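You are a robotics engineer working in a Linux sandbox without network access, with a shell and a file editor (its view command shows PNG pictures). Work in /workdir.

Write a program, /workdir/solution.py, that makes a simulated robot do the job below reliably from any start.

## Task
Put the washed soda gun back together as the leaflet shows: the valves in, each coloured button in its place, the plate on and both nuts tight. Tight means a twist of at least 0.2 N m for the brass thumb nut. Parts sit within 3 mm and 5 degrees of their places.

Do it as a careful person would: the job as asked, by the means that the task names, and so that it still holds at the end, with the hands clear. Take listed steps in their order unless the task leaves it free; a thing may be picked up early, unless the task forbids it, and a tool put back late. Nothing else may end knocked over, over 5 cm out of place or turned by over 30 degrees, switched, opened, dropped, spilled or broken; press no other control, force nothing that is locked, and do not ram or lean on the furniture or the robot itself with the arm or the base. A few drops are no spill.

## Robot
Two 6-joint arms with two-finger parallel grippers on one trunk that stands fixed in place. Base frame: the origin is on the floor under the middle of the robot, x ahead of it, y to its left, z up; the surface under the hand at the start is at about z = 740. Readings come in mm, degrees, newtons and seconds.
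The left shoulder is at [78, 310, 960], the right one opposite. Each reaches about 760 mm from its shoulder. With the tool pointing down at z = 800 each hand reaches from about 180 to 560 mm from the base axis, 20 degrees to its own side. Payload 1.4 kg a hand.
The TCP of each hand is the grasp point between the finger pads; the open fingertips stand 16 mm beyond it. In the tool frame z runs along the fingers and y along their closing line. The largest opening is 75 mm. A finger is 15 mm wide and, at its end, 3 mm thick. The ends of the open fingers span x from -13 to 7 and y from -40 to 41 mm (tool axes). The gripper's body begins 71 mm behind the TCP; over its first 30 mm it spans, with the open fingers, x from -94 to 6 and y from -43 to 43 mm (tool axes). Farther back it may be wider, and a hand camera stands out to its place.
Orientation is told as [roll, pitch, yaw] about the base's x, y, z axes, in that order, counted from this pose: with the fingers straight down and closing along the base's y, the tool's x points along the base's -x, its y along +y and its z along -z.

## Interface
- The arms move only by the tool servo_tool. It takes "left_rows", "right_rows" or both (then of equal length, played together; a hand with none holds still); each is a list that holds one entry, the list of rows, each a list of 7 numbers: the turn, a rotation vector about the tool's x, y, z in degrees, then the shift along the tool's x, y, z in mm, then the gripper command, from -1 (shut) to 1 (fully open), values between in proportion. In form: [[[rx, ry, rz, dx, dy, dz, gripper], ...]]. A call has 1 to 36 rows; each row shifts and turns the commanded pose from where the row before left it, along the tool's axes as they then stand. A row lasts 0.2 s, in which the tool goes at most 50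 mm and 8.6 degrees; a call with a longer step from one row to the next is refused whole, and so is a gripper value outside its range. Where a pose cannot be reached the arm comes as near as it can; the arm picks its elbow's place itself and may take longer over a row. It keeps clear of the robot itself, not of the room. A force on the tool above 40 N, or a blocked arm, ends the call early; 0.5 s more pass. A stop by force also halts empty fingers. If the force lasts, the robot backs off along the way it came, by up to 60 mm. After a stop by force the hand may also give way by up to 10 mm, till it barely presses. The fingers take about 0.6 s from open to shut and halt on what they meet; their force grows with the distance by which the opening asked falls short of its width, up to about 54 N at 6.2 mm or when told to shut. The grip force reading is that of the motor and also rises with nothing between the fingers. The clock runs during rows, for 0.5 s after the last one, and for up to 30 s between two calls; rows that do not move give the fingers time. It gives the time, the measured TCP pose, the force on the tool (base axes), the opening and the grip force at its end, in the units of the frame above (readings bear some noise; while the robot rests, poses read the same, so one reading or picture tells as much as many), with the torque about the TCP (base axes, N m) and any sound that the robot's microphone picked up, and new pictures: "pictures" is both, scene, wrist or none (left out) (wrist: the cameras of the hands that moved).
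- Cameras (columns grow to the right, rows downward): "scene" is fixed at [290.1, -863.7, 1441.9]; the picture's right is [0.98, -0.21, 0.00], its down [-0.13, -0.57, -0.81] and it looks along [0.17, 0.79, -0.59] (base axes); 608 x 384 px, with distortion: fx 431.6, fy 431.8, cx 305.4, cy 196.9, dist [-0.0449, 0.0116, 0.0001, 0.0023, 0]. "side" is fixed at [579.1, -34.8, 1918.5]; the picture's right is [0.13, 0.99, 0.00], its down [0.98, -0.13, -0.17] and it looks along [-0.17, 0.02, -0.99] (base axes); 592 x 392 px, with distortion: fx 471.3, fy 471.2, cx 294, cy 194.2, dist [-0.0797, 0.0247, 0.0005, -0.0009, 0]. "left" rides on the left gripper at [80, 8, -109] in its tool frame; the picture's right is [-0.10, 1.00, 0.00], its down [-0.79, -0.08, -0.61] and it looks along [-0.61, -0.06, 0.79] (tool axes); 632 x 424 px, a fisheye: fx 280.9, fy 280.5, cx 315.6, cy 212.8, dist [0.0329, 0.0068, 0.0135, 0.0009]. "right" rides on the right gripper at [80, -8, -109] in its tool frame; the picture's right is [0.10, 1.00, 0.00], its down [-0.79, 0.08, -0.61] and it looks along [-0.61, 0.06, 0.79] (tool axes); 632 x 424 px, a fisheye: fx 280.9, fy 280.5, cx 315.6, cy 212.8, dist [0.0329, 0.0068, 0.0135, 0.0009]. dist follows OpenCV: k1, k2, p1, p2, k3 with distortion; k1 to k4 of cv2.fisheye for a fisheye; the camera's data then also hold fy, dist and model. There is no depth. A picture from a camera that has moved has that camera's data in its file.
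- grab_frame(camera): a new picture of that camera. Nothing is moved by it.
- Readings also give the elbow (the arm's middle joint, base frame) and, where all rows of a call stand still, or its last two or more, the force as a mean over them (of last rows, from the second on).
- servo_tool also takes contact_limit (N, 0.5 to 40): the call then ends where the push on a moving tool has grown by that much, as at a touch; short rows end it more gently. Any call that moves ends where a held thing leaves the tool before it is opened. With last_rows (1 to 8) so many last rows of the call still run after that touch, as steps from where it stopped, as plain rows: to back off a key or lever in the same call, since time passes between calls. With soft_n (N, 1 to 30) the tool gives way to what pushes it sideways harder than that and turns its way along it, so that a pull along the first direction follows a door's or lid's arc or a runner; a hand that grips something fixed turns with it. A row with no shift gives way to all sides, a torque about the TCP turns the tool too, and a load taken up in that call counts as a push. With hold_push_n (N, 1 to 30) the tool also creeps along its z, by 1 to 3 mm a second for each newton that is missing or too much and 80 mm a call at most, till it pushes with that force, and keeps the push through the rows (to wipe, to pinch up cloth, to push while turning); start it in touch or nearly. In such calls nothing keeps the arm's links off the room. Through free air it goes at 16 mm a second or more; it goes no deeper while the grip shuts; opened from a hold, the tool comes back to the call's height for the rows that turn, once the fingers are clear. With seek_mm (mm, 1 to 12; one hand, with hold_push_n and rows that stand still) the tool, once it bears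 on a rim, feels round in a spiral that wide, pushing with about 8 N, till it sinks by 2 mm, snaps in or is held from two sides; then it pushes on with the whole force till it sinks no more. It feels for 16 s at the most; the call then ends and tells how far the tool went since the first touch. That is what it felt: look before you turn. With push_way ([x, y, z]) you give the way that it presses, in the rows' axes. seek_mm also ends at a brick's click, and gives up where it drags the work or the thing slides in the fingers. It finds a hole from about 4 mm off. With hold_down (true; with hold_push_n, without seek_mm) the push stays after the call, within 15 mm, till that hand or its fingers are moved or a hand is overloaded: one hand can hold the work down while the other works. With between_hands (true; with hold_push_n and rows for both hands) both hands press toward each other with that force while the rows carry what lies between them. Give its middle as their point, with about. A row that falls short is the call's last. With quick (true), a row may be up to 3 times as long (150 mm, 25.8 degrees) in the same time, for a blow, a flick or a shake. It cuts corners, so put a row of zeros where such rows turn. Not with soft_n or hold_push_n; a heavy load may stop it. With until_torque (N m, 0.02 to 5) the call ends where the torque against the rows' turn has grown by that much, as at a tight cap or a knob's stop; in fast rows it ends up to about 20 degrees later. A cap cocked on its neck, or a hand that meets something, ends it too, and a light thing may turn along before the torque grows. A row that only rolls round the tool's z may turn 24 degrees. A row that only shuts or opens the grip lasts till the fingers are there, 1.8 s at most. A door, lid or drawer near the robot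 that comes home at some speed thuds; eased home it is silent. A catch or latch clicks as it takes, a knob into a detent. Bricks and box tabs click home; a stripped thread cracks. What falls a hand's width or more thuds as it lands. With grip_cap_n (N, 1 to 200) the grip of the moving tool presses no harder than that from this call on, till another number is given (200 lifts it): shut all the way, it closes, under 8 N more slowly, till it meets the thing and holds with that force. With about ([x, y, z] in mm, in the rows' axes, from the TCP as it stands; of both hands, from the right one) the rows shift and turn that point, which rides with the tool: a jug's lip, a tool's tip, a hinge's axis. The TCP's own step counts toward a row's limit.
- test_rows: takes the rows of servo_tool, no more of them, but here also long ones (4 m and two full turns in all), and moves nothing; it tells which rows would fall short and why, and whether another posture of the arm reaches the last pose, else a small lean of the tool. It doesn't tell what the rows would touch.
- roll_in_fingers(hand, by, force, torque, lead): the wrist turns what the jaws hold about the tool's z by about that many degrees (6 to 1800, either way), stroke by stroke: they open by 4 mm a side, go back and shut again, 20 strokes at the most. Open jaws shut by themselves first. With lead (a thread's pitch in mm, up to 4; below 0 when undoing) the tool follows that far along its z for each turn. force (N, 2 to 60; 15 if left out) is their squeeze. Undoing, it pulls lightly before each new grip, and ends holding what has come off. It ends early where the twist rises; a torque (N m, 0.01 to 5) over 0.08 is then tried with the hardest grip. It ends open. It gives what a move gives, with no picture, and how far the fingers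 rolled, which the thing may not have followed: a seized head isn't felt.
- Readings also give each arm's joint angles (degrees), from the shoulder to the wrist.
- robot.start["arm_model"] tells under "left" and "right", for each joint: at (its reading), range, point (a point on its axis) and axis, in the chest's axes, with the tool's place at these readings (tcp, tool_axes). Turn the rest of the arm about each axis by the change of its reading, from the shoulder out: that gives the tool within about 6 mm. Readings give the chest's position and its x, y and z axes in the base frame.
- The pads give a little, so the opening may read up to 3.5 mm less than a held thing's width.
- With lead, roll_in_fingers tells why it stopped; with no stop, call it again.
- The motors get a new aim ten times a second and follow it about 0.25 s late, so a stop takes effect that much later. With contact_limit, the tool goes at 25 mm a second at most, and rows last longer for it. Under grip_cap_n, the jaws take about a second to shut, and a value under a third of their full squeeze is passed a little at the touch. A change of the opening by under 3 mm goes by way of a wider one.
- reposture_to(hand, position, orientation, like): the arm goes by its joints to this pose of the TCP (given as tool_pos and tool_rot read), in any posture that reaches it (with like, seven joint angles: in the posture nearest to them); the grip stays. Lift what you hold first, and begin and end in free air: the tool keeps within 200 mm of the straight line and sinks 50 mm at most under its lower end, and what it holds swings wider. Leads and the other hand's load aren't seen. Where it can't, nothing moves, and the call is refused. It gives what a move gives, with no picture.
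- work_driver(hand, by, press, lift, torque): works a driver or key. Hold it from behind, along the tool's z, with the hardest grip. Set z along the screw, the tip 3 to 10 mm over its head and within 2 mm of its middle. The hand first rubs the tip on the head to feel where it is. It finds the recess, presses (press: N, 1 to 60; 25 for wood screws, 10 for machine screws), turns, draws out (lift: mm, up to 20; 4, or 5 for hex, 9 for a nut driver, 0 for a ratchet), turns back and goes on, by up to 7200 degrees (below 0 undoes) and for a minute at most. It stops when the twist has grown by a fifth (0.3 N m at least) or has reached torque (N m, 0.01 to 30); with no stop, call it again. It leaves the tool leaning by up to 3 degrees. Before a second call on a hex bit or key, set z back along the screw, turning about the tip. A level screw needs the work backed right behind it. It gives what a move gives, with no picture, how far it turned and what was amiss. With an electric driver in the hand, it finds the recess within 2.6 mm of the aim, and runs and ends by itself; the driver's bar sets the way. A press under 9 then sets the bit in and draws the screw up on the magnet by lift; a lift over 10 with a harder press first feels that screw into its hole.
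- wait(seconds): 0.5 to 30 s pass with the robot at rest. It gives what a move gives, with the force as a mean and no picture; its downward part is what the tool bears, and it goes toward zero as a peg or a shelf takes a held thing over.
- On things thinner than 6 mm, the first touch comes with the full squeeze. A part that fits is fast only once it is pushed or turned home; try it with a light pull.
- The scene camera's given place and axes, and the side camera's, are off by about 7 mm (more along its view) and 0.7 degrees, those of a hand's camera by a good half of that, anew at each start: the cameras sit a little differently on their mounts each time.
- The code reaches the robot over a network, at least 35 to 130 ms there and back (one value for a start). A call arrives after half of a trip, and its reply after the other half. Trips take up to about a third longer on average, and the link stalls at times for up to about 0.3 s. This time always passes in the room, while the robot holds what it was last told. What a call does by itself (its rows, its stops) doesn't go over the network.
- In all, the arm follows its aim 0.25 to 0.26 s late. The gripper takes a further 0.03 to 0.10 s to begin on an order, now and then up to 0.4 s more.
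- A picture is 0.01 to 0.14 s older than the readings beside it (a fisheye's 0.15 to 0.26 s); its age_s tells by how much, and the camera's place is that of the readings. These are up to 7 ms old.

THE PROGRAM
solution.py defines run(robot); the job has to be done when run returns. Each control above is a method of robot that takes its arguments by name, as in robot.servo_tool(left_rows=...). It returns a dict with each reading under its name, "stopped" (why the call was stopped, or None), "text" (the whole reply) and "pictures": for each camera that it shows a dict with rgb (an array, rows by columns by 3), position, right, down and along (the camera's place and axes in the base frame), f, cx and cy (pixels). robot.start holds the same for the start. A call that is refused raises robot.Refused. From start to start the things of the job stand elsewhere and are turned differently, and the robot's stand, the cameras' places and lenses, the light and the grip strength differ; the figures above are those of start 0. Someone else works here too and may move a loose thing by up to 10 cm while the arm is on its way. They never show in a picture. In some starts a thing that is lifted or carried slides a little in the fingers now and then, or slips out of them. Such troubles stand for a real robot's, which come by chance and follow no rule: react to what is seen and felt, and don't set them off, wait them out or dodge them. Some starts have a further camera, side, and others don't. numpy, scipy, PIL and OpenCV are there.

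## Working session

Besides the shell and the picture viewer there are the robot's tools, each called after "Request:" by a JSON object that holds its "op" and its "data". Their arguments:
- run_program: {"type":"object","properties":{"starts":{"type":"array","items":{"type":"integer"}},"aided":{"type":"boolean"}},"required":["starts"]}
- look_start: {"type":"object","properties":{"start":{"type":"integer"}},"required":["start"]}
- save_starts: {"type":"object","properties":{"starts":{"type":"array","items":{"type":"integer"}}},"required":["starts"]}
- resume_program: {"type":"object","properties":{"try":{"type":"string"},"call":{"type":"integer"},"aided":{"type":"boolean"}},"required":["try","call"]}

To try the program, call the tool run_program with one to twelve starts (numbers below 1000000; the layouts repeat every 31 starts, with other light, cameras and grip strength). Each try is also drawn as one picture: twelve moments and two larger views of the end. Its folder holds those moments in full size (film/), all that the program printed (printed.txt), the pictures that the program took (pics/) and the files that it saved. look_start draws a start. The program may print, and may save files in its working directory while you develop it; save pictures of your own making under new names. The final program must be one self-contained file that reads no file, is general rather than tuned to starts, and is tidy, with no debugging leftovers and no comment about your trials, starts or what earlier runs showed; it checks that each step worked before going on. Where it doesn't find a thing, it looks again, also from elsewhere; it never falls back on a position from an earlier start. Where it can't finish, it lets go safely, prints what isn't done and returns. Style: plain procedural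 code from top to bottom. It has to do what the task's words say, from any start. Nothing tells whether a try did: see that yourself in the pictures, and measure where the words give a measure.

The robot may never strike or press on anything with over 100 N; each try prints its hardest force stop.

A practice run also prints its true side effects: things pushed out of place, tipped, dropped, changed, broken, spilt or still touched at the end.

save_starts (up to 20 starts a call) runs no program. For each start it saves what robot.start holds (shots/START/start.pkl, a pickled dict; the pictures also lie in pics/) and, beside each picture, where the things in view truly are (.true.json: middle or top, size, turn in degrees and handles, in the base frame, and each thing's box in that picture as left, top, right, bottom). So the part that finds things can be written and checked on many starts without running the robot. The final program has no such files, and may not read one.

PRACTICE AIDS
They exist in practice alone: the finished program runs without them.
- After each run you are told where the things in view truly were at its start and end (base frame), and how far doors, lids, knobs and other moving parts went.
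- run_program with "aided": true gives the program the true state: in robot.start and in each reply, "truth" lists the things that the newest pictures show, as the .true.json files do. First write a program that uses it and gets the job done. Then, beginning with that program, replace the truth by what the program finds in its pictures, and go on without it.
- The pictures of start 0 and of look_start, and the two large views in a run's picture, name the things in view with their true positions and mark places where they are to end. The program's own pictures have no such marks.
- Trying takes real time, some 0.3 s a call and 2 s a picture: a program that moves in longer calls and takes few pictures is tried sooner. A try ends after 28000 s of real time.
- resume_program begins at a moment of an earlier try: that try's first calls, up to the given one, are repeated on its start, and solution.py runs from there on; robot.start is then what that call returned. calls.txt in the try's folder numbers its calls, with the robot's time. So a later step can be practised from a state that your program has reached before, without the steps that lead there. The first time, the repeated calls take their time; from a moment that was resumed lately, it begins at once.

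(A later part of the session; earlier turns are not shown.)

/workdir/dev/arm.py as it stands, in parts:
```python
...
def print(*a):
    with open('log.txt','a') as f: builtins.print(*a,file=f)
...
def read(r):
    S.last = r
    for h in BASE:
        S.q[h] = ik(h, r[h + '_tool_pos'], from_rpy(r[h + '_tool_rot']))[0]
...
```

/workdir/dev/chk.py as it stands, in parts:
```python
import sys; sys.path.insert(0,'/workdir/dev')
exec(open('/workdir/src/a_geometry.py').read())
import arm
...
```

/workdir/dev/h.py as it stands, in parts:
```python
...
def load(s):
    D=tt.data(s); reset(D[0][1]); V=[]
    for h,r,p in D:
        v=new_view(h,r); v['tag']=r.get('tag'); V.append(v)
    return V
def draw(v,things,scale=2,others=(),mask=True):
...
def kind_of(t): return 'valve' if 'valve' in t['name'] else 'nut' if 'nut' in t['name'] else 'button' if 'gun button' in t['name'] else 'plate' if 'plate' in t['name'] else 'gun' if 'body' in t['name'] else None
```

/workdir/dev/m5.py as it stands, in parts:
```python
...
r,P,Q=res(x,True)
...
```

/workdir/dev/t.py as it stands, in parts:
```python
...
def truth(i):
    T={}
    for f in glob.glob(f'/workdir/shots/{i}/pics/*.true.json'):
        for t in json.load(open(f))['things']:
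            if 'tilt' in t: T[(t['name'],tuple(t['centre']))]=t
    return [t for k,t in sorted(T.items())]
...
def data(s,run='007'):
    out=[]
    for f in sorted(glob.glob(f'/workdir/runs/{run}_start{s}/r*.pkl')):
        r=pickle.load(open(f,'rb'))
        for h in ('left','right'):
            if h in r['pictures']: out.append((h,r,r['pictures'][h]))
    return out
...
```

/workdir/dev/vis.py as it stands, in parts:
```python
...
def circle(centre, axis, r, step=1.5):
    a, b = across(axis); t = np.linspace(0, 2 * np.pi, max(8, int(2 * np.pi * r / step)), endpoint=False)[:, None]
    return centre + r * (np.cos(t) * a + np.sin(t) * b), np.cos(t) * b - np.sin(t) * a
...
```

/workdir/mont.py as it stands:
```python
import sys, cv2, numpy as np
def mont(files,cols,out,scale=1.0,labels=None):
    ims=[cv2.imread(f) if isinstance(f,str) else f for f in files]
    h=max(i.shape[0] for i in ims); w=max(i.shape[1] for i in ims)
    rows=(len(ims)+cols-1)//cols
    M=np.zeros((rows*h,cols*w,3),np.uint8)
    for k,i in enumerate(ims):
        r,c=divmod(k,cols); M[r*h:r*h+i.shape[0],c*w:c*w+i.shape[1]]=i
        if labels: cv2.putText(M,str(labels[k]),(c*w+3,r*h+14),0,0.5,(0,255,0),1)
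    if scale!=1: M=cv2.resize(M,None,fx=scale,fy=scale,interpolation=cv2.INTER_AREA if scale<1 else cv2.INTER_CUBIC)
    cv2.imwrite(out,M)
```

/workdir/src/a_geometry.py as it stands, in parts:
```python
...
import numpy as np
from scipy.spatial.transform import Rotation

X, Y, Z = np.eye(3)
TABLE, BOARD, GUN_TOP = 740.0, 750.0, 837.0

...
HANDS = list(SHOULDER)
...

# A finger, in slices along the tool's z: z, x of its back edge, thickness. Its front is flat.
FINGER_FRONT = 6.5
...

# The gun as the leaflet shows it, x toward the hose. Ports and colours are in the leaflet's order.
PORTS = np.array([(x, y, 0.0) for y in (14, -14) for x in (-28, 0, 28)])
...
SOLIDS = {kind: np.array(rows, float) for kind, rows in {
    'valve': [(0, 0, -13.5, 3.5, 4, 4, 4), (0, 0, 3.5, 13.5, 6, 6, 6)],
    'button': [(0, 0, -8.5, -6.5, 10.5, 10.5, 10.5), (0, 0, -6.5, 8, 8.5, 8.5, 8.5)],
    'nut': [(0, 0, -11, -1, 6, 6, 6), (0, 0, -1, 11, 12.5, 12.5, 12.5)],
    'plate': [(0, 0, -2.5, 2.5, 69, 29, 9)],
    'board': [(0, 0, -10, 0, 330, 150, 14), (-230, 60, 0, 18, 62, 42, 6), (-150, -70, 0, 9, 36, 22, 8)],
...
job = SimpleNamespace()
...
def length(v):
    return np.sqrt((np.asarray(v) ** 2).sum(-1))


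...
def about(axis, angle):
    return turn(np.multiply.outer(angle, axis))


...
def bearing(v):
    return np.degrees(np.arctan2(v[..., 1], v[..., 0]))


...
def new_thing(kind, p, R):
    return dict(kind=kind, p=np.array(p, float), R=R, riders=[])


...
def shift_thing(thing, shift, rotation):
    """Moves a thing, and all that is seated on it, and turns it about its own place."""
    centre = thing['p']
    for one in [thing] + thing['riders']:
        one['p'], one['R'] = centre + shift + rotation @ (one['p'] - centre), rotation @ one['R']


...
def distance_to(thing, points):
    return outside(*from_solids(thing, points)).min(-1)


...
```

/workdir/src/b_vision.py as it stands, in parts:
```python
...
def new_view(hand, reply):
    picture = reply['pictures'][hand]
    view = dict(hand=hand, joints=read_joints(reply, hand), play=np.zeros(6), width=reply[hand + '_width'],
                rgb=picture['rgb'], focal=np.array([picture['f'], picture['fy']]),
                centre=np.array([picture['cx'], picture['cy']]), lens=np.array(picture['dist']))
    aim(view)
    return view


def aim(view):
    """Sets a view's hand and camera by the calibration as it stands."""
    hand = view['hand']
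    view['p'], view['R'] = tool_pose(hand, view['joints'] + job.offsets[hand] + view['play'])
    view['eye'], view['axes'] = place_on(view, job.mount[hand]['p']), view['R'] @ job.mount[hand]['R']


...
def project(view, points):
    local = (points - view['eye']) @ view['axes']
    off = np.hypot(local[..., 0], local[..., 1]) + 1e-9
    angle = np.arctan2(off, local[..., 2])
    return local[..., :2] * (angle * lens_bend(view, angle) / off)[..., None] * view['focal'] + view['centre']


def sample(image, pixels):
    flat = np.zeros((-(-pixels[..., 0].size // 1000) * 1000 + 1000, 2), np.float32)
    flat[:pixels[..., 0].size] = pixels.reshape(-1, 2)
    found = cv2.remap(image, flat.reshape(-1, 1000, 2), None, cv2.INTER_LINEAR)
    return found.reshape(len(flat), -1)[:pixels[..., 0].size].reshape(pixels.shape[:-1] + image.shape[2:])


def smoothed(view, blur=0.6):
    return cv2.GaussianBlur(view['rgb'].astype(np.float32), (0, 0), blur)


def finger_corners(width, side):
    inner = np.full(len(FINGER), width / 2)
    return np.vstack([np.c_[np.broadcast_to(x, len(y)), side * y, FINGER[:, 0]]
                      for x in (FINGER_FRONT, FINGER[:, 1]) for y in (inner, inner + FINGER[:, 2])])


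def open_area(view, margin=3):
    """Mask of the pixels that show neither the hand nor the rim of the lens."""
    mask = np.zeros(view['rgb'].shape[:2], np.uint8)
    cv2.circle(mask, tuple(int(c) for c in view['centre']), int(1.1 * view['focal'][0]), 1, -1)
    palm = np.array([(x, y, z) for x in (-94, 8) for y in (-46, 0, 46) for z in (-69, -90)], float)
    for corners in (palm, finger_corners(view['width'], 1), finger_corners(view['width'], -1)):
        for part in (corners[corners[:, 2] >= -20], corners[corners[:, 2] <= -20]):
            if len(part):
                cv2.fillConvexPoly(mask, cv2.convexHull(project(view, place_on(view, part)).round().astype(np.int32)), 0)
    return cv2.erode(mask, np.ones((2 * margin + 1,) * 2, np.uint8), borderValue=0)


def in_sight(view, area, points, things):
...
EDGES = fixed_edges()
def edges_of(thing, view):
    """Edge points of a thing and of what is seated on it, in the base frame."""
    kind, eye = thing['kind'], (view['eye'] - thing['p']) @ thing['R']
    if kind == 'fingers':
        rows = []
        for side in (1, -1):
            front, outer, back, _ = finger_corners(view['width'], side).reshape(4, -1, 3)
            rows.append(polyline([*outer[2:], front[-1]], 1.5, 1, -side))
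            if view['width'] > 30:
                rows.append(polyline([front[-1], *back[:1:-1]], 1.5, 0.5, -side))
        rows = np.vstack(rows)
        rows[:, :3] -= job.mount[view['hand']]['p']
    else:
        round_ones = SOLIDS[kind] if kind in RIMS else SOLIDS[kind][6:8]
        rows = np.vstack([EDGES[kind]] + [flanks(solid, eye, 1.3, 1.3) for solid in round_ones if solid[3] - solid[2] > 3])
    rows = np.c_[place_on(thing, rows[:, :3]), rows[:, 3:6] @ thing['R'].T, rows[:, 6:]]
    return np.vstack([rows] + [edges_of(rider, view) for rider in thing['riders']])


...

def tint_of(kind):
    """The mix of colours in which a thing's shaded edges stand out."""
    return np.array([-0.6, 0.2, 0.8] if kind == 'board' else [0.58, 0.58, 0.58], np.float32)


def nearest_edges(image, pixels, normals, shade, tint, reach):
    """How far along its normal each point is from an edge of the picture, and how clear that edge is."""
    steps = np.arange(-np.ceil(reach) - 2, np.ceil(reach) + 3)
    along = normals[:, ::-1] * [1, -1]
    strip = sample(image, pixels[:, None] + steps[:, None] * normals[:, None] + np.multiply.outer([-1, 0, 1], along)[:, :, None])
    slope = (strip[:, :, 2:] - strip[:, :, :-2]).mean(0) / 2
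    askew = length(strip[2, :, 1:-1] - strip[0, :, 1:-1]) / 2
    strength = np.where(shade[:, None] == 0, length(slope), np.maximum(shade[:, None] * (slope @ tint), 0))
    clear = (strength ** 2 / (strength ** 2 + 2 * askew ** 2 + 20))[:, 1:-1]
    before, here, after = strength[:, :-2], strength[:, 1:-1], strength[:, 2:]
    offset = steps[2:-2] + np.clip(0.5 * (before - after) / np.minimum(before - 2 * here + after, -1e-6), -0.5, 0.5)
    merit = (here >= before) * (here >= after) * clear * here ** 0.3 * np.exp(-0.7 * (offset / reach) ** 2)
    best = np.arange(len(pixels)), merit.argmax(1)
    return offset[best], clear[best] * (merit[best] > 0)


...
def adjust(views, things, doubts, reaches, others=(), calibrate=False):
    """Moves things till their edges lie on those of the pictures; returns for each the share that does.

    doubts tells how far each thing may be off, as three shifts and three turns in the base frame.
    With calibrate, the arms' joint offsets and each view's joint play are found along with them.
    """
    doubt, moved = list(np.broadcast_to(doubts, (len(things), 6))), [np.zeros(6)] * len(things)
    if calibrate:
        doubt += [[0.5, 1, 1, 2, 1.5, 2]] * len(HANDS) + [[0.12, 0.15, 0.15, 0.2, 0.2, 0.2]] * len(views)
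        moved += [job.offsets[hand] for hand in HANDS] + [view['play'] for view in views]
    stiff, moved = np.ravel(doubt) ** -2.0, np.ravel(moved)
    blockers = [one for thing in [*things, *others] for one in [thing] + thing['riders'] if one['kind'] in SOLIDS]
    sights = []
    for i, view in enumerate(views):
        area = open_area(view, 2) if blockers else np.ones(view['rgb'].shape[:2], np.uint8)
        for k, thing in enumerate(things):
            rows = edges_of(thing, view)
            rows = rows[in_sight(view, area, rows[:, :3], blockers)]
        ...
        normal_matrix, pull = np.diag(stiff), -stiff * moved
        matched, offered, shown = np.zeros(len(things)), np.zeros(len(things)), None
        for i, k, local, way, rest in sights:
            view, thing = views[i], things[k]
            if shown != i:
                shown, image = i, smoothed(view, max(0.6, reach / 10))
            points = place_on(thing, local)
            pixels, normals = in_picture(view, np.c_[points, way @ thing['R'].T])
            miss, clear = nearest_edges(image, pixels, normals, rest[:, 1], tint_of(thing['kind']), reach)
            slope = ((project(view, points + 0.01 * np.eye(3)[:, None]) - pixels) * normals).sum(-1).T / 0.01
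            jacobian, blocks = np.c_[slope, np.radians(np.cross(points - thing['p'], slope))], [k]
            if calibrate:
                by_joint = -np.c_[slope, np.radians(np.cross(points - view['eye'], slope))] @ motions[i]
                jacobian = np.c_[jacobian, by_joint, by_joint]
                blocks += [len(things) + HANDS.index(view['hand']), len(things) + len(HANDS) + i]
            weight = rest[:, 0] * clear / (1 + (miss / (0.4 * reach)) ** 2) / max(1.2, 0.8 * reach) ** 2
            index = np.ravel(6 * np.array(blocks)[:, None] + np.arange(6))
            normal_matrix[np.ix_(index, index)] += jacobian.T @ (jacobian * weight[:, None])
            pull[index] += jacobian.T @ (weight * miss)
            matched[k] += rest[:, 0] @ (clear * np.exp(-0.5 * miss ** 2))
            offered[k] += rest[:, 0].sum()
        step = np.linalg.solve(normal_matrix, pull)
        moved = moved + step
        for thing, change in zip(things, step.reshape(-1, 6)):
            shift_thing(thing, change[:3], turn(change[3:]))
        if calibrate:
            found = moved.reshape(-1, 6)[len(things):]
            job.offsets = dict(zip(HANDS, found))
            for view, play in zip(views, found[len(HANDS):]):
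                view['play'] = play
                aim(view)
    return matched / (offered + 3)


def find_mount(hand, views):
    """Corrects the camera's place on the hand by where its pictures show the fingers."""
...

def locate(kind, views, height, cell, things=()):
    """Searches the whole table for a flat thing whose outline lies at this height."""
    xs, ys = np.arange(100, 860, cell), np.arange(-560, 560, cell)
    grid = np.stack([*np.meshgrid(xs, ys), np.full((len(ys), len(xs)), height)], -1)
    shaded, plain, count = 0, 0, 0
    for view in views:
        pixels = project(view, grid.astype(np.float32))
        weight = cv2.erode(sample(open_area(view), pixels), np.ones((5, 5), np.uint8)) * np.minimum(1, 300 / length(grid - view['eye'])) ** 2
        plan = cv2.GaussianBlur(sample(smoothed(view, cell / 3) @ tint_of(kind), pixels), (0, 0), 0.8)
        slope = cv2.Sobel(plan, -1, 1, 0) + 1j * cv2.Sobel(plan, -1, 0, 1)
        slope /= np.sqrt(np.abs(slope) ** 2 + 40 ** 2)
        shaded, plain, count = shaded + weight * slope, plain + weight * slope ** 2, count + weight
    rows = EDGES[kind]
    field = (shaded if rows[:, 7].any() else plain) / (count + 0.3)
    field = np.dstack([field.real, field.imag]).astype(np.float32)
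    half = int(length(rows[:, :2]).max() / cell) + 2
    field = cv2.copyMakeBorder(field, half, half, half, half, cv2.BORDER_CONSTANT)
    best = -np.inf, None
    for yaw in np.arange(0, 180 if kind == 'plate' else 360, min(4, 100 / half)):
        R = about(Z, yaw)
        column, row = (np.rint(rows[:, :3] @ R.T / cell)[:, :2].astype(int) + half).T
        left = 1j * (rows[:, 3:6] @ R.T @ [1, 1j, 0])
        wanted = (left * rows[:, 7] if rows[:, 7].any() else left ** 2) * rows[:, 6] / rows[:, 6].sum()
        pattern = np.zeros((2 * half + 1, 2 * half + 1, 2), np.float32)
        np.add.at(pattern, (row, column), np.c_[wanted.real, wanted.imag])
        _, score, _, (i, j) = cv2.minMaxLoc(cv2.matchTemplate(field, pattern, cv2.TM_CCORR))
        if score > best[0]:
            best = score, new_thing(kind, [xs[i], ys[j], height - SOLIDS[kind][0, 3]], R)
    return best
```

```bash
cd /workdir
python - <<'E'
import re
s=open('src/a_geometry.py').read()
a=s.index('# A finger, in slices'); b=s.index('# The gun as the leaflet')
s=s[:a]+'''# A finger, in slices along the tool's z: z, x of its back edge, y of its inner and outer side. Its front is flat.
FINGER_FRONT = 6.6
FINGER = np.array([(-71, -94, 4, 24), (-50, -72, 3, 24), (-32, -51.5, 2.2, 16.3), (-20, -38.4, 1.6, 11.25),
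                   (-12, -31.8, 1.2, 7.9), (-7, -27.7, 0.95, 6.7), (5, -17.2, 0.4, 4.7), (16.5, -3.5, -0.2, 2.7)])

'''+s[b:]
open('src/a_geometry.py','w').write(s)
s=open('src/b_vision.py').read()
a=s.index('def finger_corners'); b=s.index('def open_area')
s=s[:a]+'''def finger_corners(width, side):
    z, back, inner, outer = FINGER.T
    return np.vstack([np.c_[x, side * (width / 2 + y), z] for x in (FINGER_FRONT + 0 * z, back) for y in (inner, outer)])


'''+s[b:]
s=s.replace("for y in (-46, 0, 46) for z in (-69, -90)","for y in (-40, 0, 40) for z in (-66, -95)")
s=s.replace("*outer[2:]","*outer[3:]").replace("*back[:1:-1]","*back[:2:-1]")
open('src/b_vision.py','w').write(s)
s=open('dev/h.py').read()
s=s.replace("v['tag']=r.get('tag');","v['tag']=r.get('tag'); v['width']-=2*(v['width']<1);")
open('dev/h.py','w').write(s)
E
cd dev && cat > m6.py <<'E'
from h import *
def yaw(t): return bearing(t['R'][:,0])
def boot(s,V,say=True):
    S=[v for v in V[:10]]; t0=time.time()
    for h in HANDS: find_mount(h,[v for v in S if v['hand']==h])
    t1=time.time()
    sc,board=locate('board',S,750,8); b0=board['p'].copy(); t2=time.time()
    if board['R'][0,1]<0: shift_thing(board,0,about(Z,180))
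    q=adjust(S,[board],[30,30,.1,.05,.05,8],(30,25,20,14,10),calibrate=True)
    q=adjust(S,[board],[30,30,.1,.05,.05,8],(7,5,4,3),calibrate=True); t3=time.time()
    sp,plate=locate('plate',S,764,2.5); t4=time.time(); sg,gun=locate('gun',S,837,2.); t5=time.time(); g0=gun['p'].copy()
    q=adjust(S,[board,plate,gun],[[30,30,.1,.05,.05,8],[5,5,.5,.2,.2,5],[5,5,3,2,2,5]],(5,4,3,2,2,1.5),calibrate=True); t6=time.time()
    T=tt.truth(s); tp=[t for t in T if 'plate' in t['name']][0]; tg=[t for t in T if 'body' in t['name']][0]
    shift=plate['p']-np.r_[tp['centre'][:2],761.5]; gp=np.r_[tg['centre'][:2],tg['centre'][2]+32]+about(Z,tg['yaw'])@[-26,0,0]
    if say: print(s,'sc %.2f %.2f %.2f'%(sc,sp,sg),q,'shift',shift.round(1),'plate on board',((plate['p']-board['p'])@board['R']).round(1),'gun',(gun['p']-gp-shift*[1,1,0]).round(1),round(yaw(gun)-tg['yaw'],1),np.diff([t0,t1,t2,t3,t4,t5,t6]).round(1))
    return board,plate,gun,shift
if __name__=='__main__':
  for s in tt.STARTS:
    V=load(s); b,p,g,_=boot(s,V)
    if s==int(sys.argv[1]): mont([draw(v,[b,p,g],1.2) for v in V[2:8]],2,'../v/a.png')
E
python m6.py 8
```

```text
0 sc 0.43 0.76 0.30 [0.72 0.8  0.59] shift [ 2.1  0.6 -0. ] plate on board [-150.3  -70.4   11.4] gun [1.6 2.6 1.2] 180.4 [ 1.5  1.6  1.4  3.6 13.1  1.1]
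3 sc 0.43 0.77 0.27 [0.69 0.76 0.51] shift [3.7 1.3 0. ] plate on board [-150.4  -70.2   11.5] gun [0.6 0.4 0.7] -0.1 [ 0.8  1.4  1.6  3.  10.9  1.2]
4 sc 0.26 0.71 0.17 [0.61 0.78 0.46] shift [3.8 1.8 0. ] plate on board [-150.3  -70.2   11.6] gun [0.5 0.3 0.8] 179.8 [ 0.7  1.6  1.3  3.  11.8  1.1]
5 sc 0.35 0.80 0.28 [0.67 0.79 0.54] shift [ 8.4  0.5 -0. ] plate on board [-150.3  -70.2   11.4] gun [ 1.3 -0.1  0.9] -0.6 [ 0.7  1.2  1.5  2.7 11.3  1.4]
8 sc 0.37 0.77 0.24 [0.67 0.82 0.54] shift [-11.5   2.5  -0. ] plate on board [-150.3  -70.3   11.5] gun [2.6 1.8 0.9] 180.8 [ 0.8  1.5  1.3  2.8 12.5  1.1]
10 sc 0.44 0.76 0.39 [0.7  0.82 0.61] shift [-0.6  1.2  0.1] plate on board [-150.5  -70.4   11.5] gun [-0.5 -0.4  1.3] -0.1 [ 0.6  1.5  1.5  3.2 13.6  1.3]
13 sc 0.29 0.24 0.09 [0.29 0.35 0.21] shift [ -0.4 -17.3   0.2] plate on board [-151.3  -69.7   11.7] gun [24.9  2.   1.4] -2.9 [0.8 1.4 1.3 3.  9.5 0.9]
18 sc 0.35 0.72 0.23 [0.68 0.75 0.52] shift [11.2 -6.1  0. ] plate on board [-150.2  -70.4   11.5] gun [-1.9 -1.6  1.5] 179.0 [0.5 1.1 0.8 2.3 9.7 0.9]
24 sc 0.39 0.78 0.20 [0.67 0.79 0.51] shift [-15.    3.7  -0.1] plate on board [-150.5  -70.1   11.4] gun [3.4 0.5 1.2] 1.0 [ 0.8  1.4  1.3  2.4 12.8  1. ]
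25 sc 0.37 0.72 0.24 [0.63 0.78 0.43] shift [1.6 0.8 0. ] plate on board [-150.7  -70.2   11.5] gun [-0.7 -2.   0.9] -0.5 [ 0.7  1.5  1.3  3.  10.6  0.7]
26 sc 0.39 0.74 0.21 [0.66 0.75 0.51] shift [ 1.7 -3.9 -0. ] plate on board [-150.4  -70.3   11.5] gun [-2.3  0.3  1.7] -0.3 [ 0.4  0.9  0.8  2.8 11.1  1. ]
29 sc 0.44 0.71 0.28 [0.68 0.78 0.54] shift [-4.7  1.2  0.1] plate on board [-149.7  -70.2   11.5] gun [ 3.  -0.9  1.4] -180.3 [ 0.7  1.4  1.3  2.9 13.1  1.2]
```

View /workdir/v/a.png

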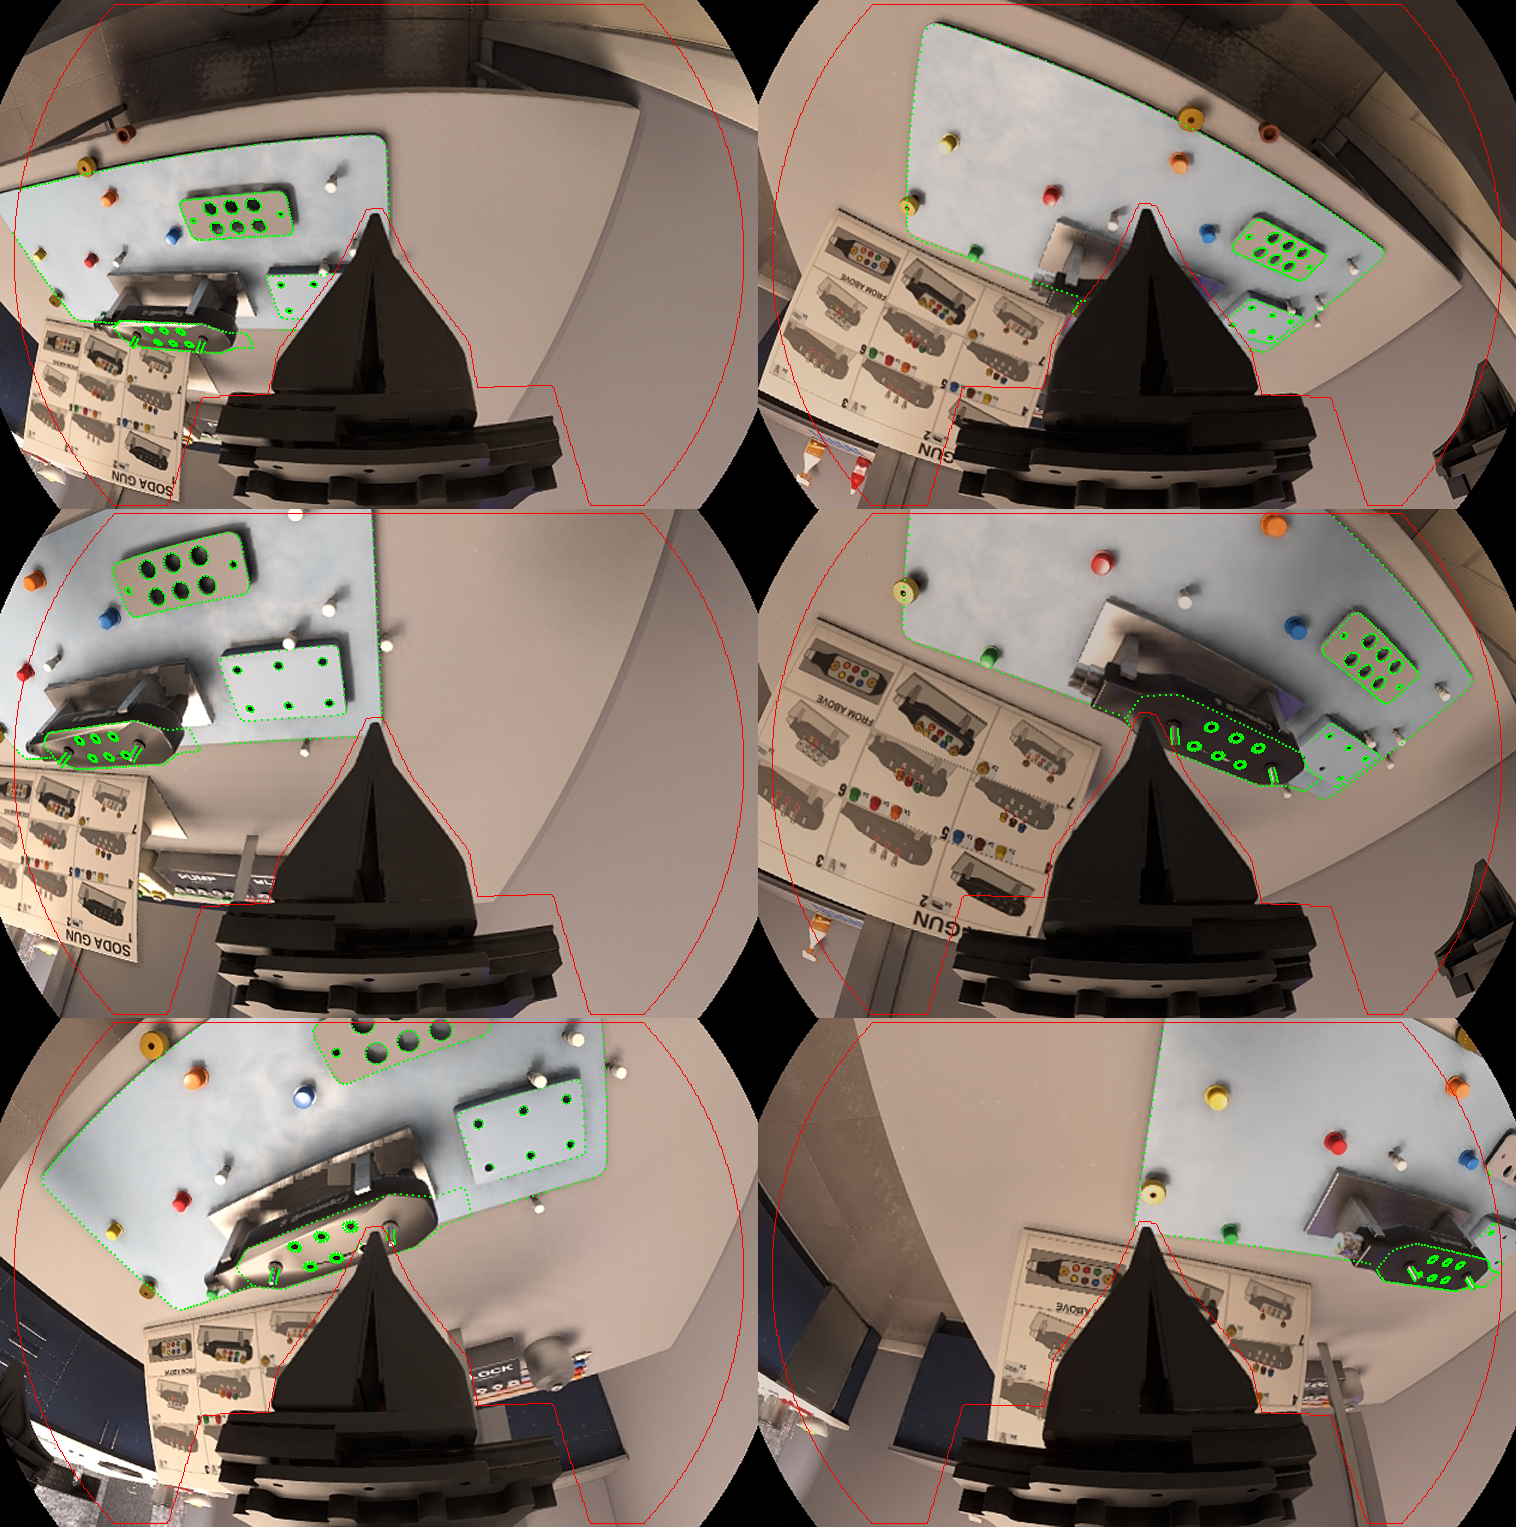

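```bash
cd /workdir/dev && cat > m7.py <<'E'
from h import *
s=13; V=load(s); S=V[:10]
for h in HANDS: find_mount(h,[v for v in S if v['hand']==h])
sc,board=locate('board',S,750,8); print(board)
A=[draw(v,[board],.8) for v in S[2:8]]
q=adjust(S,[board],[30,30,.1,.05,.05,8],(30,25,20,14,10),calibrate=True)
q=adjust(S,[board],[30,30,.1,.05,.05,8],(7,5,4,3),calibrate=True); print(job.offsets,q,board)
mont(A+[draw(v,[board],.8) for v in S[2:8]],3,'../v/a.png')
E
python m7.py
```

```text
{'kind': 'board', 'p': array([428., -40., 750.]), 'R': array([[ 0.05, -1.  ,  0.  ],
       [ 1.  ,  0.05,  0.  ],
       [ 0.  ,  0.  ,  1.  ]]), 'riders': []}
{'left': array([-0.17,  0.23, -0.2 , -1.97, -1.01,  0.25]), 'right': array([-0.11, -0.14, -0.41,  0.74,  0.02, -1.72])} [0.15] {'kind': 'board', 'p': array([431.01, -44.73, 750.  ]), 'R': array([[ 0.03, -1.  , -0.  ],
       [ 1.  ,  0.03, -0.  ],
       [ 0.  , -0.  ,  1.  ]]), 'riders': []}
```

View /workdir/v/a.png

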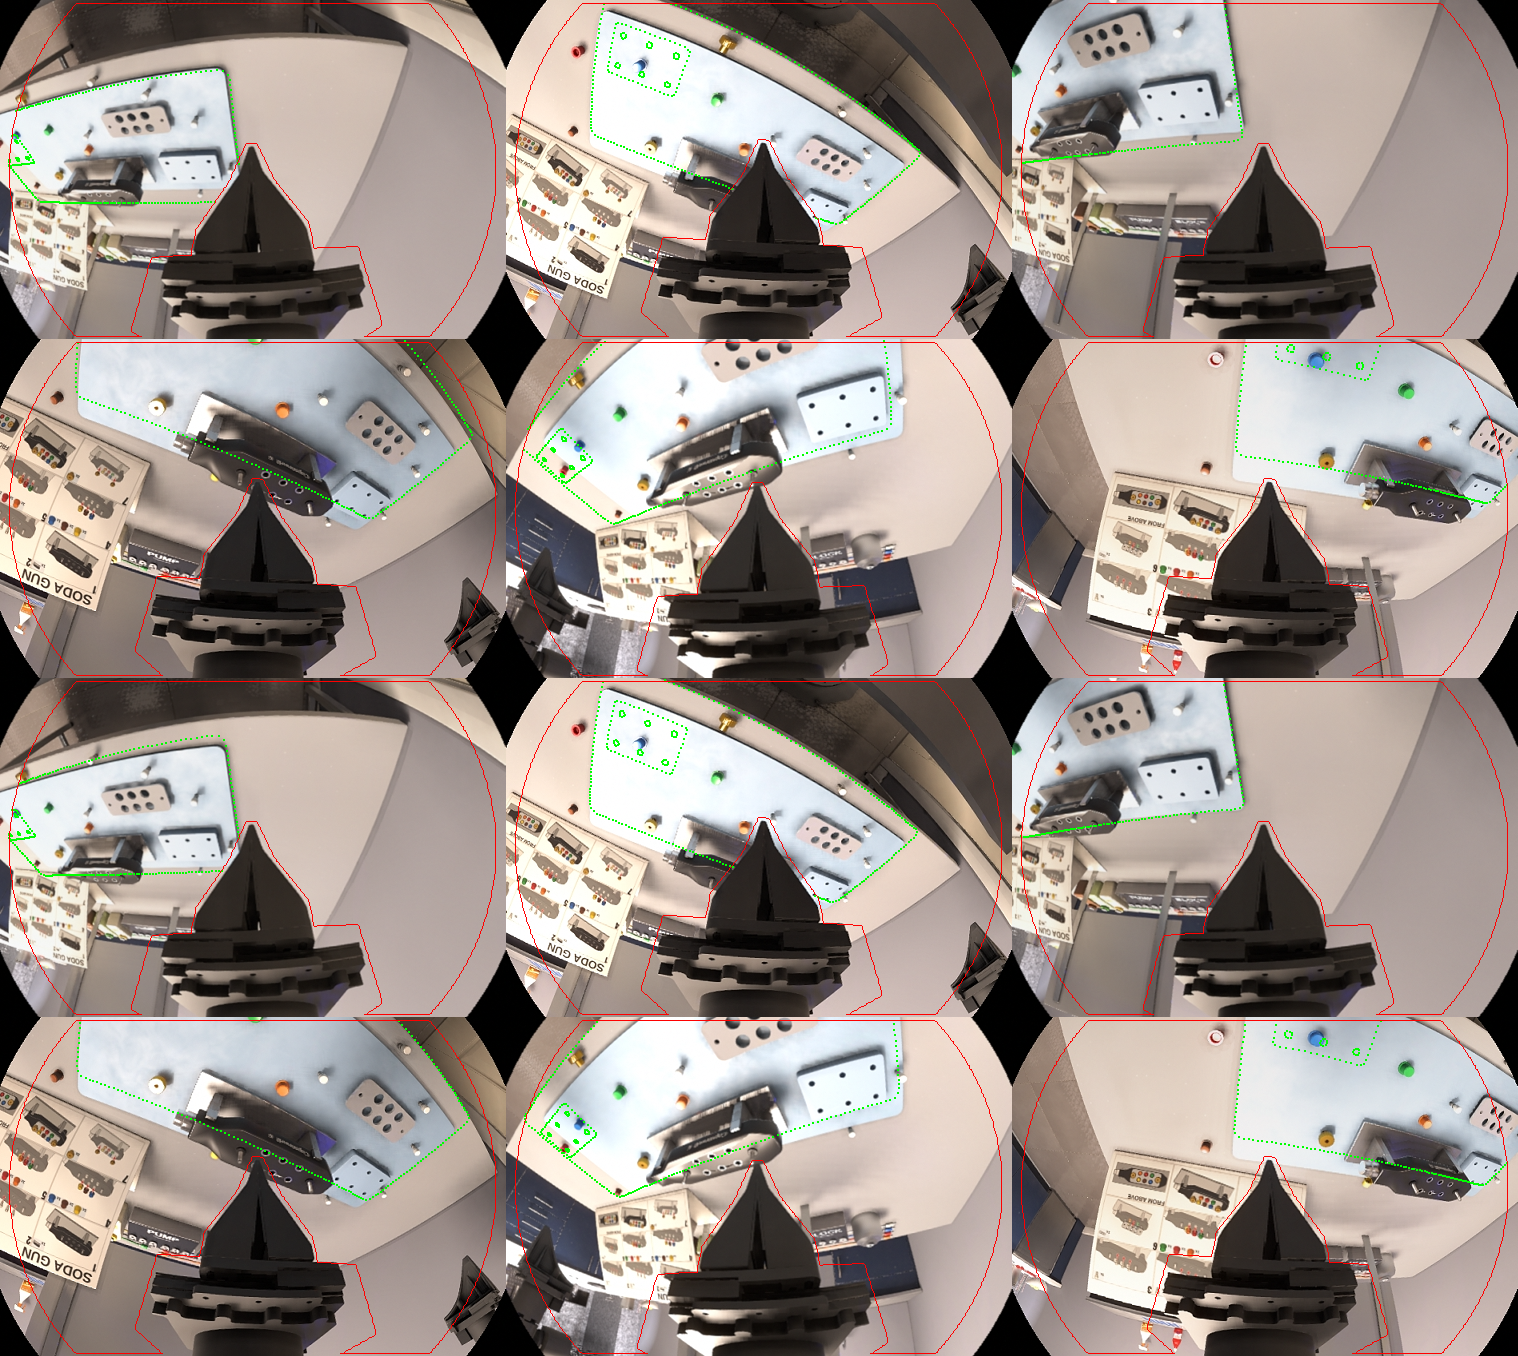

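```bash
cd /workdir && python - <<'E'
s=open('src/b_vision.py').read()
a=s.index('def tint_of'); b=s.index('def nearest_edges')
s=s[:a]+'''def tint_of(kind, coarse):
    """The mix of colours in which a thing's shaded edges stand out; from afar the board is told by its blue alone."""
    return np.array([0.58] * 3 if kind != 'board' else [-1, 0, 1] if coarse else [-0.6, 0.2, 0.8], np.float32)


'''+s[b:]
s=s.replace("tint_of(thing['kind']), reach)","tint_of(thing['kind'], reach > 8), reach)")
s=s.replace("return cv2.GaussianBlur(view['rgb'].astype(np.float32), (0, 0), blur)","return cv2.GaussianBlur(view['rgb'] * view['balance'], (0, 0), blur)")
s=s.replace("""lens=np.array(picture['dist']))
    aim(view)""","""lens=np.array(picture['dist']))
    usual = np.median(picture['rgb'][:300:4, 80:-80:4], axis=(0, 1)) + 10
    view['balance'] = (usual.mean() / usual).astype(np.float32)
    aim(view)""")
a=s.index('def locate')
s=s[:a]+'''def locate(kind, views, height, cell):
    """Searches the whole table for a flat thing whose top is at this height; it may come out end for end."""
    xs, ys = [start + cell * np.arange(cv2.getOptimalDFTSize(int(span / cell))) for start, span in ((80, 760), (-560, 1120))]
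    grid = np.stack([*np.meshgrid(xs, ys), np.full((len(ys), len(xs)), height)], -1)
    rows = EDGES[kind]
    power = 1 if rows[:, 7].any() else 2
    field, count = 0, 0.3
    for view in views:
        pixels = project(view, grid)
        weight = cv2.erode(sample(open_area(view), pixels), np.ones((5, 5), np.uint8))
        weight = weight * np.minimum(1, 300 / length(grid - view['eye'])) ** 2
        plan = cv2.GaussianBlur(sample(smoothed(view, cell / 3) @ tint_of(kind, True), pixels), (0, 0), 0.8)
        slope = cv2.Sobel(plan, -1, 1, 0) + 1j * cv2.Sobel(plan, -1, 0, 1)
        field, count = field + weight * (slope / np.sqrt(np.abs(slope) ** 2 + 40 ** 2)) ** power, count + weight
    spectrum = fft2((field / count).astype(np.complex64))
    best = -np.inf, None
    for yaw in np.arange(-180, 0, 1.2 * cell if kind != 'board' else 2):
        R = about(Z, yaw)
        column, row = np.rint(rows[:, :3] @ R.T / cell)[:, :2].astype(int).T
        left = 1j * (rows[:, 3:6] @ R.T @ [1, 1j, 0])
        pattern = np.zeros(spectrum.shape, np.complex64)
        np.add.at(pattern, (row, column), (left * rows[:, 7] if power == 1 else left ** 2) * rows[:, 6])
        scores = ifft2(spectrum * fft2(pattern).conj()).real
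        if scores.max() > best[0]:
            best = scores.max(), new_thing(kind, grid.reshape(-1, 3)[scores.argmax()] - SOLIDS[kind][0, 3] * Z, R)
    return best[1]


def right_way_round(views, thing, doubt, reaches, others=()):
    """Fits a thing as it is and end for end; returns the better of the two and its share of matched edges."""
    both = [new_thing(thing['kind'], thing['p'], thing['R'] @ about(Z, angle)) for angle in (0, 180)]
    shares = [adjust(views, [one], doubt, reaches, others)[0] for one in both]
    return both[int(np.argmax(shares))], max(shares)


def find_board(hand, views):
    """Finds the board together with the arm's joint offsets, trying several guesses of the wrist's."""
    best = 0, None
    for flex, side in ((0, 0), (4, 0), (-4, 0), (0, 4), (0, -4), (7, 0), (-7, 0)):
        job.offsets[hand] = np.array([0.0, 0, 0, flex, side, 0])
        for view in views:
            view['play'] = np.zeros(6)
            aim(view)
        board = locate('board', views, BOARD, 8)
        adjust(views, [board], [30, 30, 0.1, 0.05, 0.05, 8], (30, 25, 20, 14, 10), calibrate=True)
        share = adjust(views, [board], [30, 30, 0.1, 0.05, 0.05, 8], (7, 5, 4, 3, 2), calibrate=True)[0]
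        if share > best[0]:
            best = share, board, job.offsets[hand], [view['play'] for view in views]
        if share > 0.55:
            break
    share, board, job.offsets[hand], plays = best
    for view, play in zip(views, plays):
        view['play'] = play
        aim(view)
    return board, share
'''
s=s.replace("""        doubt += [[0.5, 1, 1, 2, 1.5, 2]] * len(HANDS) +""","""        doubt += [[0.5, 1, 1, 2, 1.5, 2]] * len(hands) +""")
s=s.replace("""    if calibrate:
        doubt +=""","""    hands = sorted({view['hand'] for view in views})
    if calibrate:
        doubt +=""")
s=s.replace("[job.offsets[hand] for hand in HANDS] +","[job.offsets[hand] for hand in hands] +")
s=s.replace("len(things) + HANDS.index(view['hand']), len(things) + len(HANDS) + i]","len(things) + hands.index(view['hand']), len(things) + len(hands) + i]")
s=s.replace("job.offsets = dict(zip(HANDS, found))","job.offsets.update(zip(hands, found))").replace("found[len(HANDS):]","found[len(hands):]")
open('src/b_vision.py','w').write(s)
s=open('src/a_geometry.py').read()
s=s.replace("from scipy.spatial","from scipy.fft import fft2, ifft2\nfrom scipy.spatial").replace("740.0, 750.0, 837.0","740.0, 750.0, 838.0")
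open('src/a_geometry.py','w').write(s)
E
cd dev && cat > m6.py <<'E'
from h import *
def yaw(t): return bearing(t['R'][:,0])
def boot(s,V,say=True):
    S=[v for v in V[:10]]; t0=time.time(); B=[]
    for h in HANDS: find_mount(h,[v for v in S if v['hand']==h])
    t1=time.time()
    for h in HANDS: B.append(find_board(h,[v for v in S if v['hand']==h]))
    board=B[0][0]; db=B[1][0]['p']-board['p']; board['p']=board['p']+db/2; t2=time.time()
    q=adjust(S,[board],[30,30,.1,.05,.05,8],(14,10,7,5,4,3),calibrate=True); t3=time.time()
    plate=locate('plate',S,764,2.5); t4=time.time(); gun=locate('gun',S,838,2.); t5=time.time()
    both=[new_thing('gun',gun['p'],gun['R']@about(Z,a)) for a in (0,180)]; sh=[adjust(S,[o],[5,5,3,2,2,5],(4,3,2))[0] for o in both]; gun=both[np.argmax(sh)]
    q=adjust(S,[board,plate,gun],[[30,30,.1,.05,.05,8],[5,5,.5,.2,.2,5],[5,5,3,2,2,5]],(4,3,2,2,1.5),calibrate=True); t6=time.time()
    T=tt.truth(s); tp=[t for t in T if 'plate' in t['name']][0]; tg=[t for t in T if 'body' in t['name']][0]
    shift=plate['p']-np.r_[tp['centre'][:2],761.5]; gp=np.r_[tg['centre'][:2],tg['centre'][2]+33]+about(Z,tg['yaw'])@[-26,0,0]
    if say: print(s,'%.2f %.2f'%(B[0][1],B[1][1]),db[:2].round(),q,'gun',(gun['p']-gp-shift*[1,1,0]).round(1),round(yaw(gun)-tg['yaw'],1),np.array(sh),np.diff([t0,t1,t2,t3,t4,t5,t6]).round(1))
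    return board,plate,gun,shift
if __name__=='__main__':
  for s in tt.STARTS:
    V=load(s); out=boot(s,V)
    for v in V: aim(v); v.pop('rgb')
    pickle.dump((out,job.offsets,job.mount,V),open('/tmp/boot%d.pkl'%s,'wb'))
E
python m6.py
```

```text
0 0.64 0.61 [10. -1.] [0.75 0.8  0.6 ] gun [1.6 2.5 0.2] 0.4 [0.57 0.55] [1.4 2.9 1.1 1.5 2.6 2.2]
3 0.63 0.63 [-0.  2.] [0.73 0.76 0.51] gun [ 0.6  0.4 -0.3] -0.0 [0.49 0.48] [0.9 1.8 0.7 1.  2.1 2. ]
4 0.58 0.55 [-6.  6.] [0.67 0.78 0.48] gun [0.4 0.2 0. ] -0.3 [0.42 0.4 ] [1.1 3.  1.  1.4 2.1 1.8]
5 0.66 0.54 [-7. -6.] [0.71 0.8  0.54] gun [ 1.3 -0.1 -0.1] -0.6 [0.51 0.5 ] [ 1.1 11.8  1.4  1.7  2.   1.7]
8 0.67 0.56 [13. -1.] [0.73 0.82 0.56] gun [2.7 1.8 0. ] 0.8 [0.47 0.46] [1.  1.9 0.8 1.  1.7 1.7]
10 0.69 0.61 [-5. -3.] [0.73 0.81 0.61] gun [-0.4 -0.4  0.3] -0.1 [0.59 0.57] [0.9 1.8 0.8 1.  1.7 1.6]
13 0.63 0.62 [-23.   6.] [0.7  0.78 0.55] gun [-4.4 -3.9  0.7] -1.9 [0.44 0.43] [0.8 2.8 0.6 0.8 1.2 1.7]
18 0.67 0.58 [-12.   9.] [0.72 0.75 0.54] gun [-2.  -1.8  0.6] -1.0 [0.47 0.45] [1.  2.1 0.9 1.1 2.  1.8]
24 0.68 0.59 [14. -3.] [0.69 0.79 0.51] gun [3.4 0.5 0.1] 1.0 [0.42 0.41] [1.1 2.2 0.9 1.2 1.8 1.4]
25 0.63 0.58 [-12.  -7.] [0.66 0.78 0.43] gun [-0.7 -2.1 -0.1] -0.5 [0.39 0.38] [1.  2.3 0.9 1.4 2.2 1.7]
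26 0.66 0.58 [-16.   6.] [0.7  0.75 0.51] gun [-2.4  0.5  1. ] -0.3 [0.42 0.42] [1.1 2.3 1.  1.3 2.7 2.1]
29 0.71 0.58 [1. 5.] [0.73 0.77 0.55] gun [ 2.9 -1.1  0.5] -0.3 [0.5 0.5] [1.2 2.  0.8 1.2 1.8 1.8]
```

```bash
cd /workdir/dev && cat >> h.py <<'E'
def booted(s):
    D=tt.data(s); (board,plate,gun,shift),job.offsets,job.mount,V=pickle.load(open('/tmp/boot%d.pkl'%s,'rb'))
    for v,(h,r,p) in zip(V,D): v['rgb']=p['rgb']
    T=tt.truth(s); tp=[t for t in T if 'plate' in t['name']][0]
    R=about(Z,(bearing(plate['R'][:,0])-tp['yaw']+90)%180-90)
    parts=[dict(t,kind=kind_of(t),p=(np.array(t['centre'])-np.r_[tp['centre'][:2],761.5])@R.T+plate['p']) for t in T if kind_of(t) in RIMS]
    return V,board,plate,gun,parts
E
cat > m8.py <<'E'
from h import *
def spots(view):
    im=np.sqrt(smoothed(view,.8)+10)*16
    im=np.dstack([im.mean(2),(im[...,0]-im[...,2])*.8,(im[...,0]+im[...,2]-2*im[...,1])*.5])
    gx,gy=cv2.Sobel(im,-1,1,0)/8,cv2.Sobel(im,-1,0,1)/8
    a,b,c=[cv2.GaussianBlur((u*v).sum(2),(0,0),4) for u,v in((gx,gx),(gx,gy),(gy,gy))]
    lo=(a+c)/2-np.hypot((a-c)/2,b)
    return np.log1p(np.maximum(lo-.03*(a+c),0)/2)
ims=[]
for s in (0,8,24,29):
    V,board,plate,gun,parts=booted(s); S=V[:10]
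    xs,ys=np.arange(150,780,3.),np.arange(-520,520,3.); G=np.stack([*np.meshgrid(xs,ys),np.full((len(ys),len(xs)),760.)],-1); P=G.reshape(-1,3)
    P[:,2]=np.where(distance_to(board,P-[0,0,15])<0,760,750)
    tot=0;cnt=0.3
    for v in S:
        w=in_sight(v,open_area(v,7),P,[gun])*np.minimum(1,300/length(P-v['eye']))**2
        tot=tot+w*sample(spots(v),project(v,P)); cnt=cnt+w
    M=(tot/cnt).reshape(G.shape[:2])
    im=cv2.cvtColor(cv2.resize((M*70).clip(0,255).astype(np.uint8),None,fx=2,fy=2),cv2.COLOR_GRAY2BGR)
    for t in parts: cv2.circle(im,(int((t['p'][0]-150)/1.5),int((t['p'][1]+520)/1.5)),13,(0,255,0) if t['kind']=='valve' else (0,0,255))
    print(s,np.array([cv2.dilate(M,np.ones((3,3)))[int((t['p'][1]+521.5)/3),int((t['p'][0]-148.5)/3)] for t in parts]),np.array([cnt.reshape(M.shape)[int((t['p'][1]+521.5)/3),int((t['p'][0]-148.5)/3)] for t in parts]).round(1))
    ims.append(im)
mont(ims,4,'../v/a.png',.9)
E
time python m8.py
```

```text
0 [3.66 3.53 3.59 3.81 3.69 3.07 2.93 0.   2.76 2.04 2.86 3.83 3.79 3.97] [5.3 4.2 4.5 3.2 3.3 2.9 4.6 0.3 1.2 2.9 1.8 3.2 4.  3. ]
8 [3.55 3.61 3.55 3.76 3.62 2.95 2.82 3.01 3.62 3.23 2.98 3.6  3.98 3.86] [4.2 3.9 2.8 3.3 2.1 3.2 3.5 5.1 4.  3.3 1.9 4.8 4.7 3.7]
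24 [3.54 3.3  3.55 3.61 3.83 2.87 2.63 2.89 2.96 2.78 2.45 3.59 3.88 3.56] [4.2 5.1 5.  3.6 5.  5.2 2.7 2.7 2.  1.7 1.7 3.9 2.9 3.2]
29 [3.63 3.65 3.32 3.84 3.81 3.08 2.93 3.18 3.12 3.04 3.04 3.9  3.99 4.01] [4.1 4.9 2.1 3.4 2.2 3.3 2.8 4.  5.3 3.8 4.7 4.9 5.3 4.5]
real	0m32.705s
user	0m32.590s
sys	0m5.463s
```

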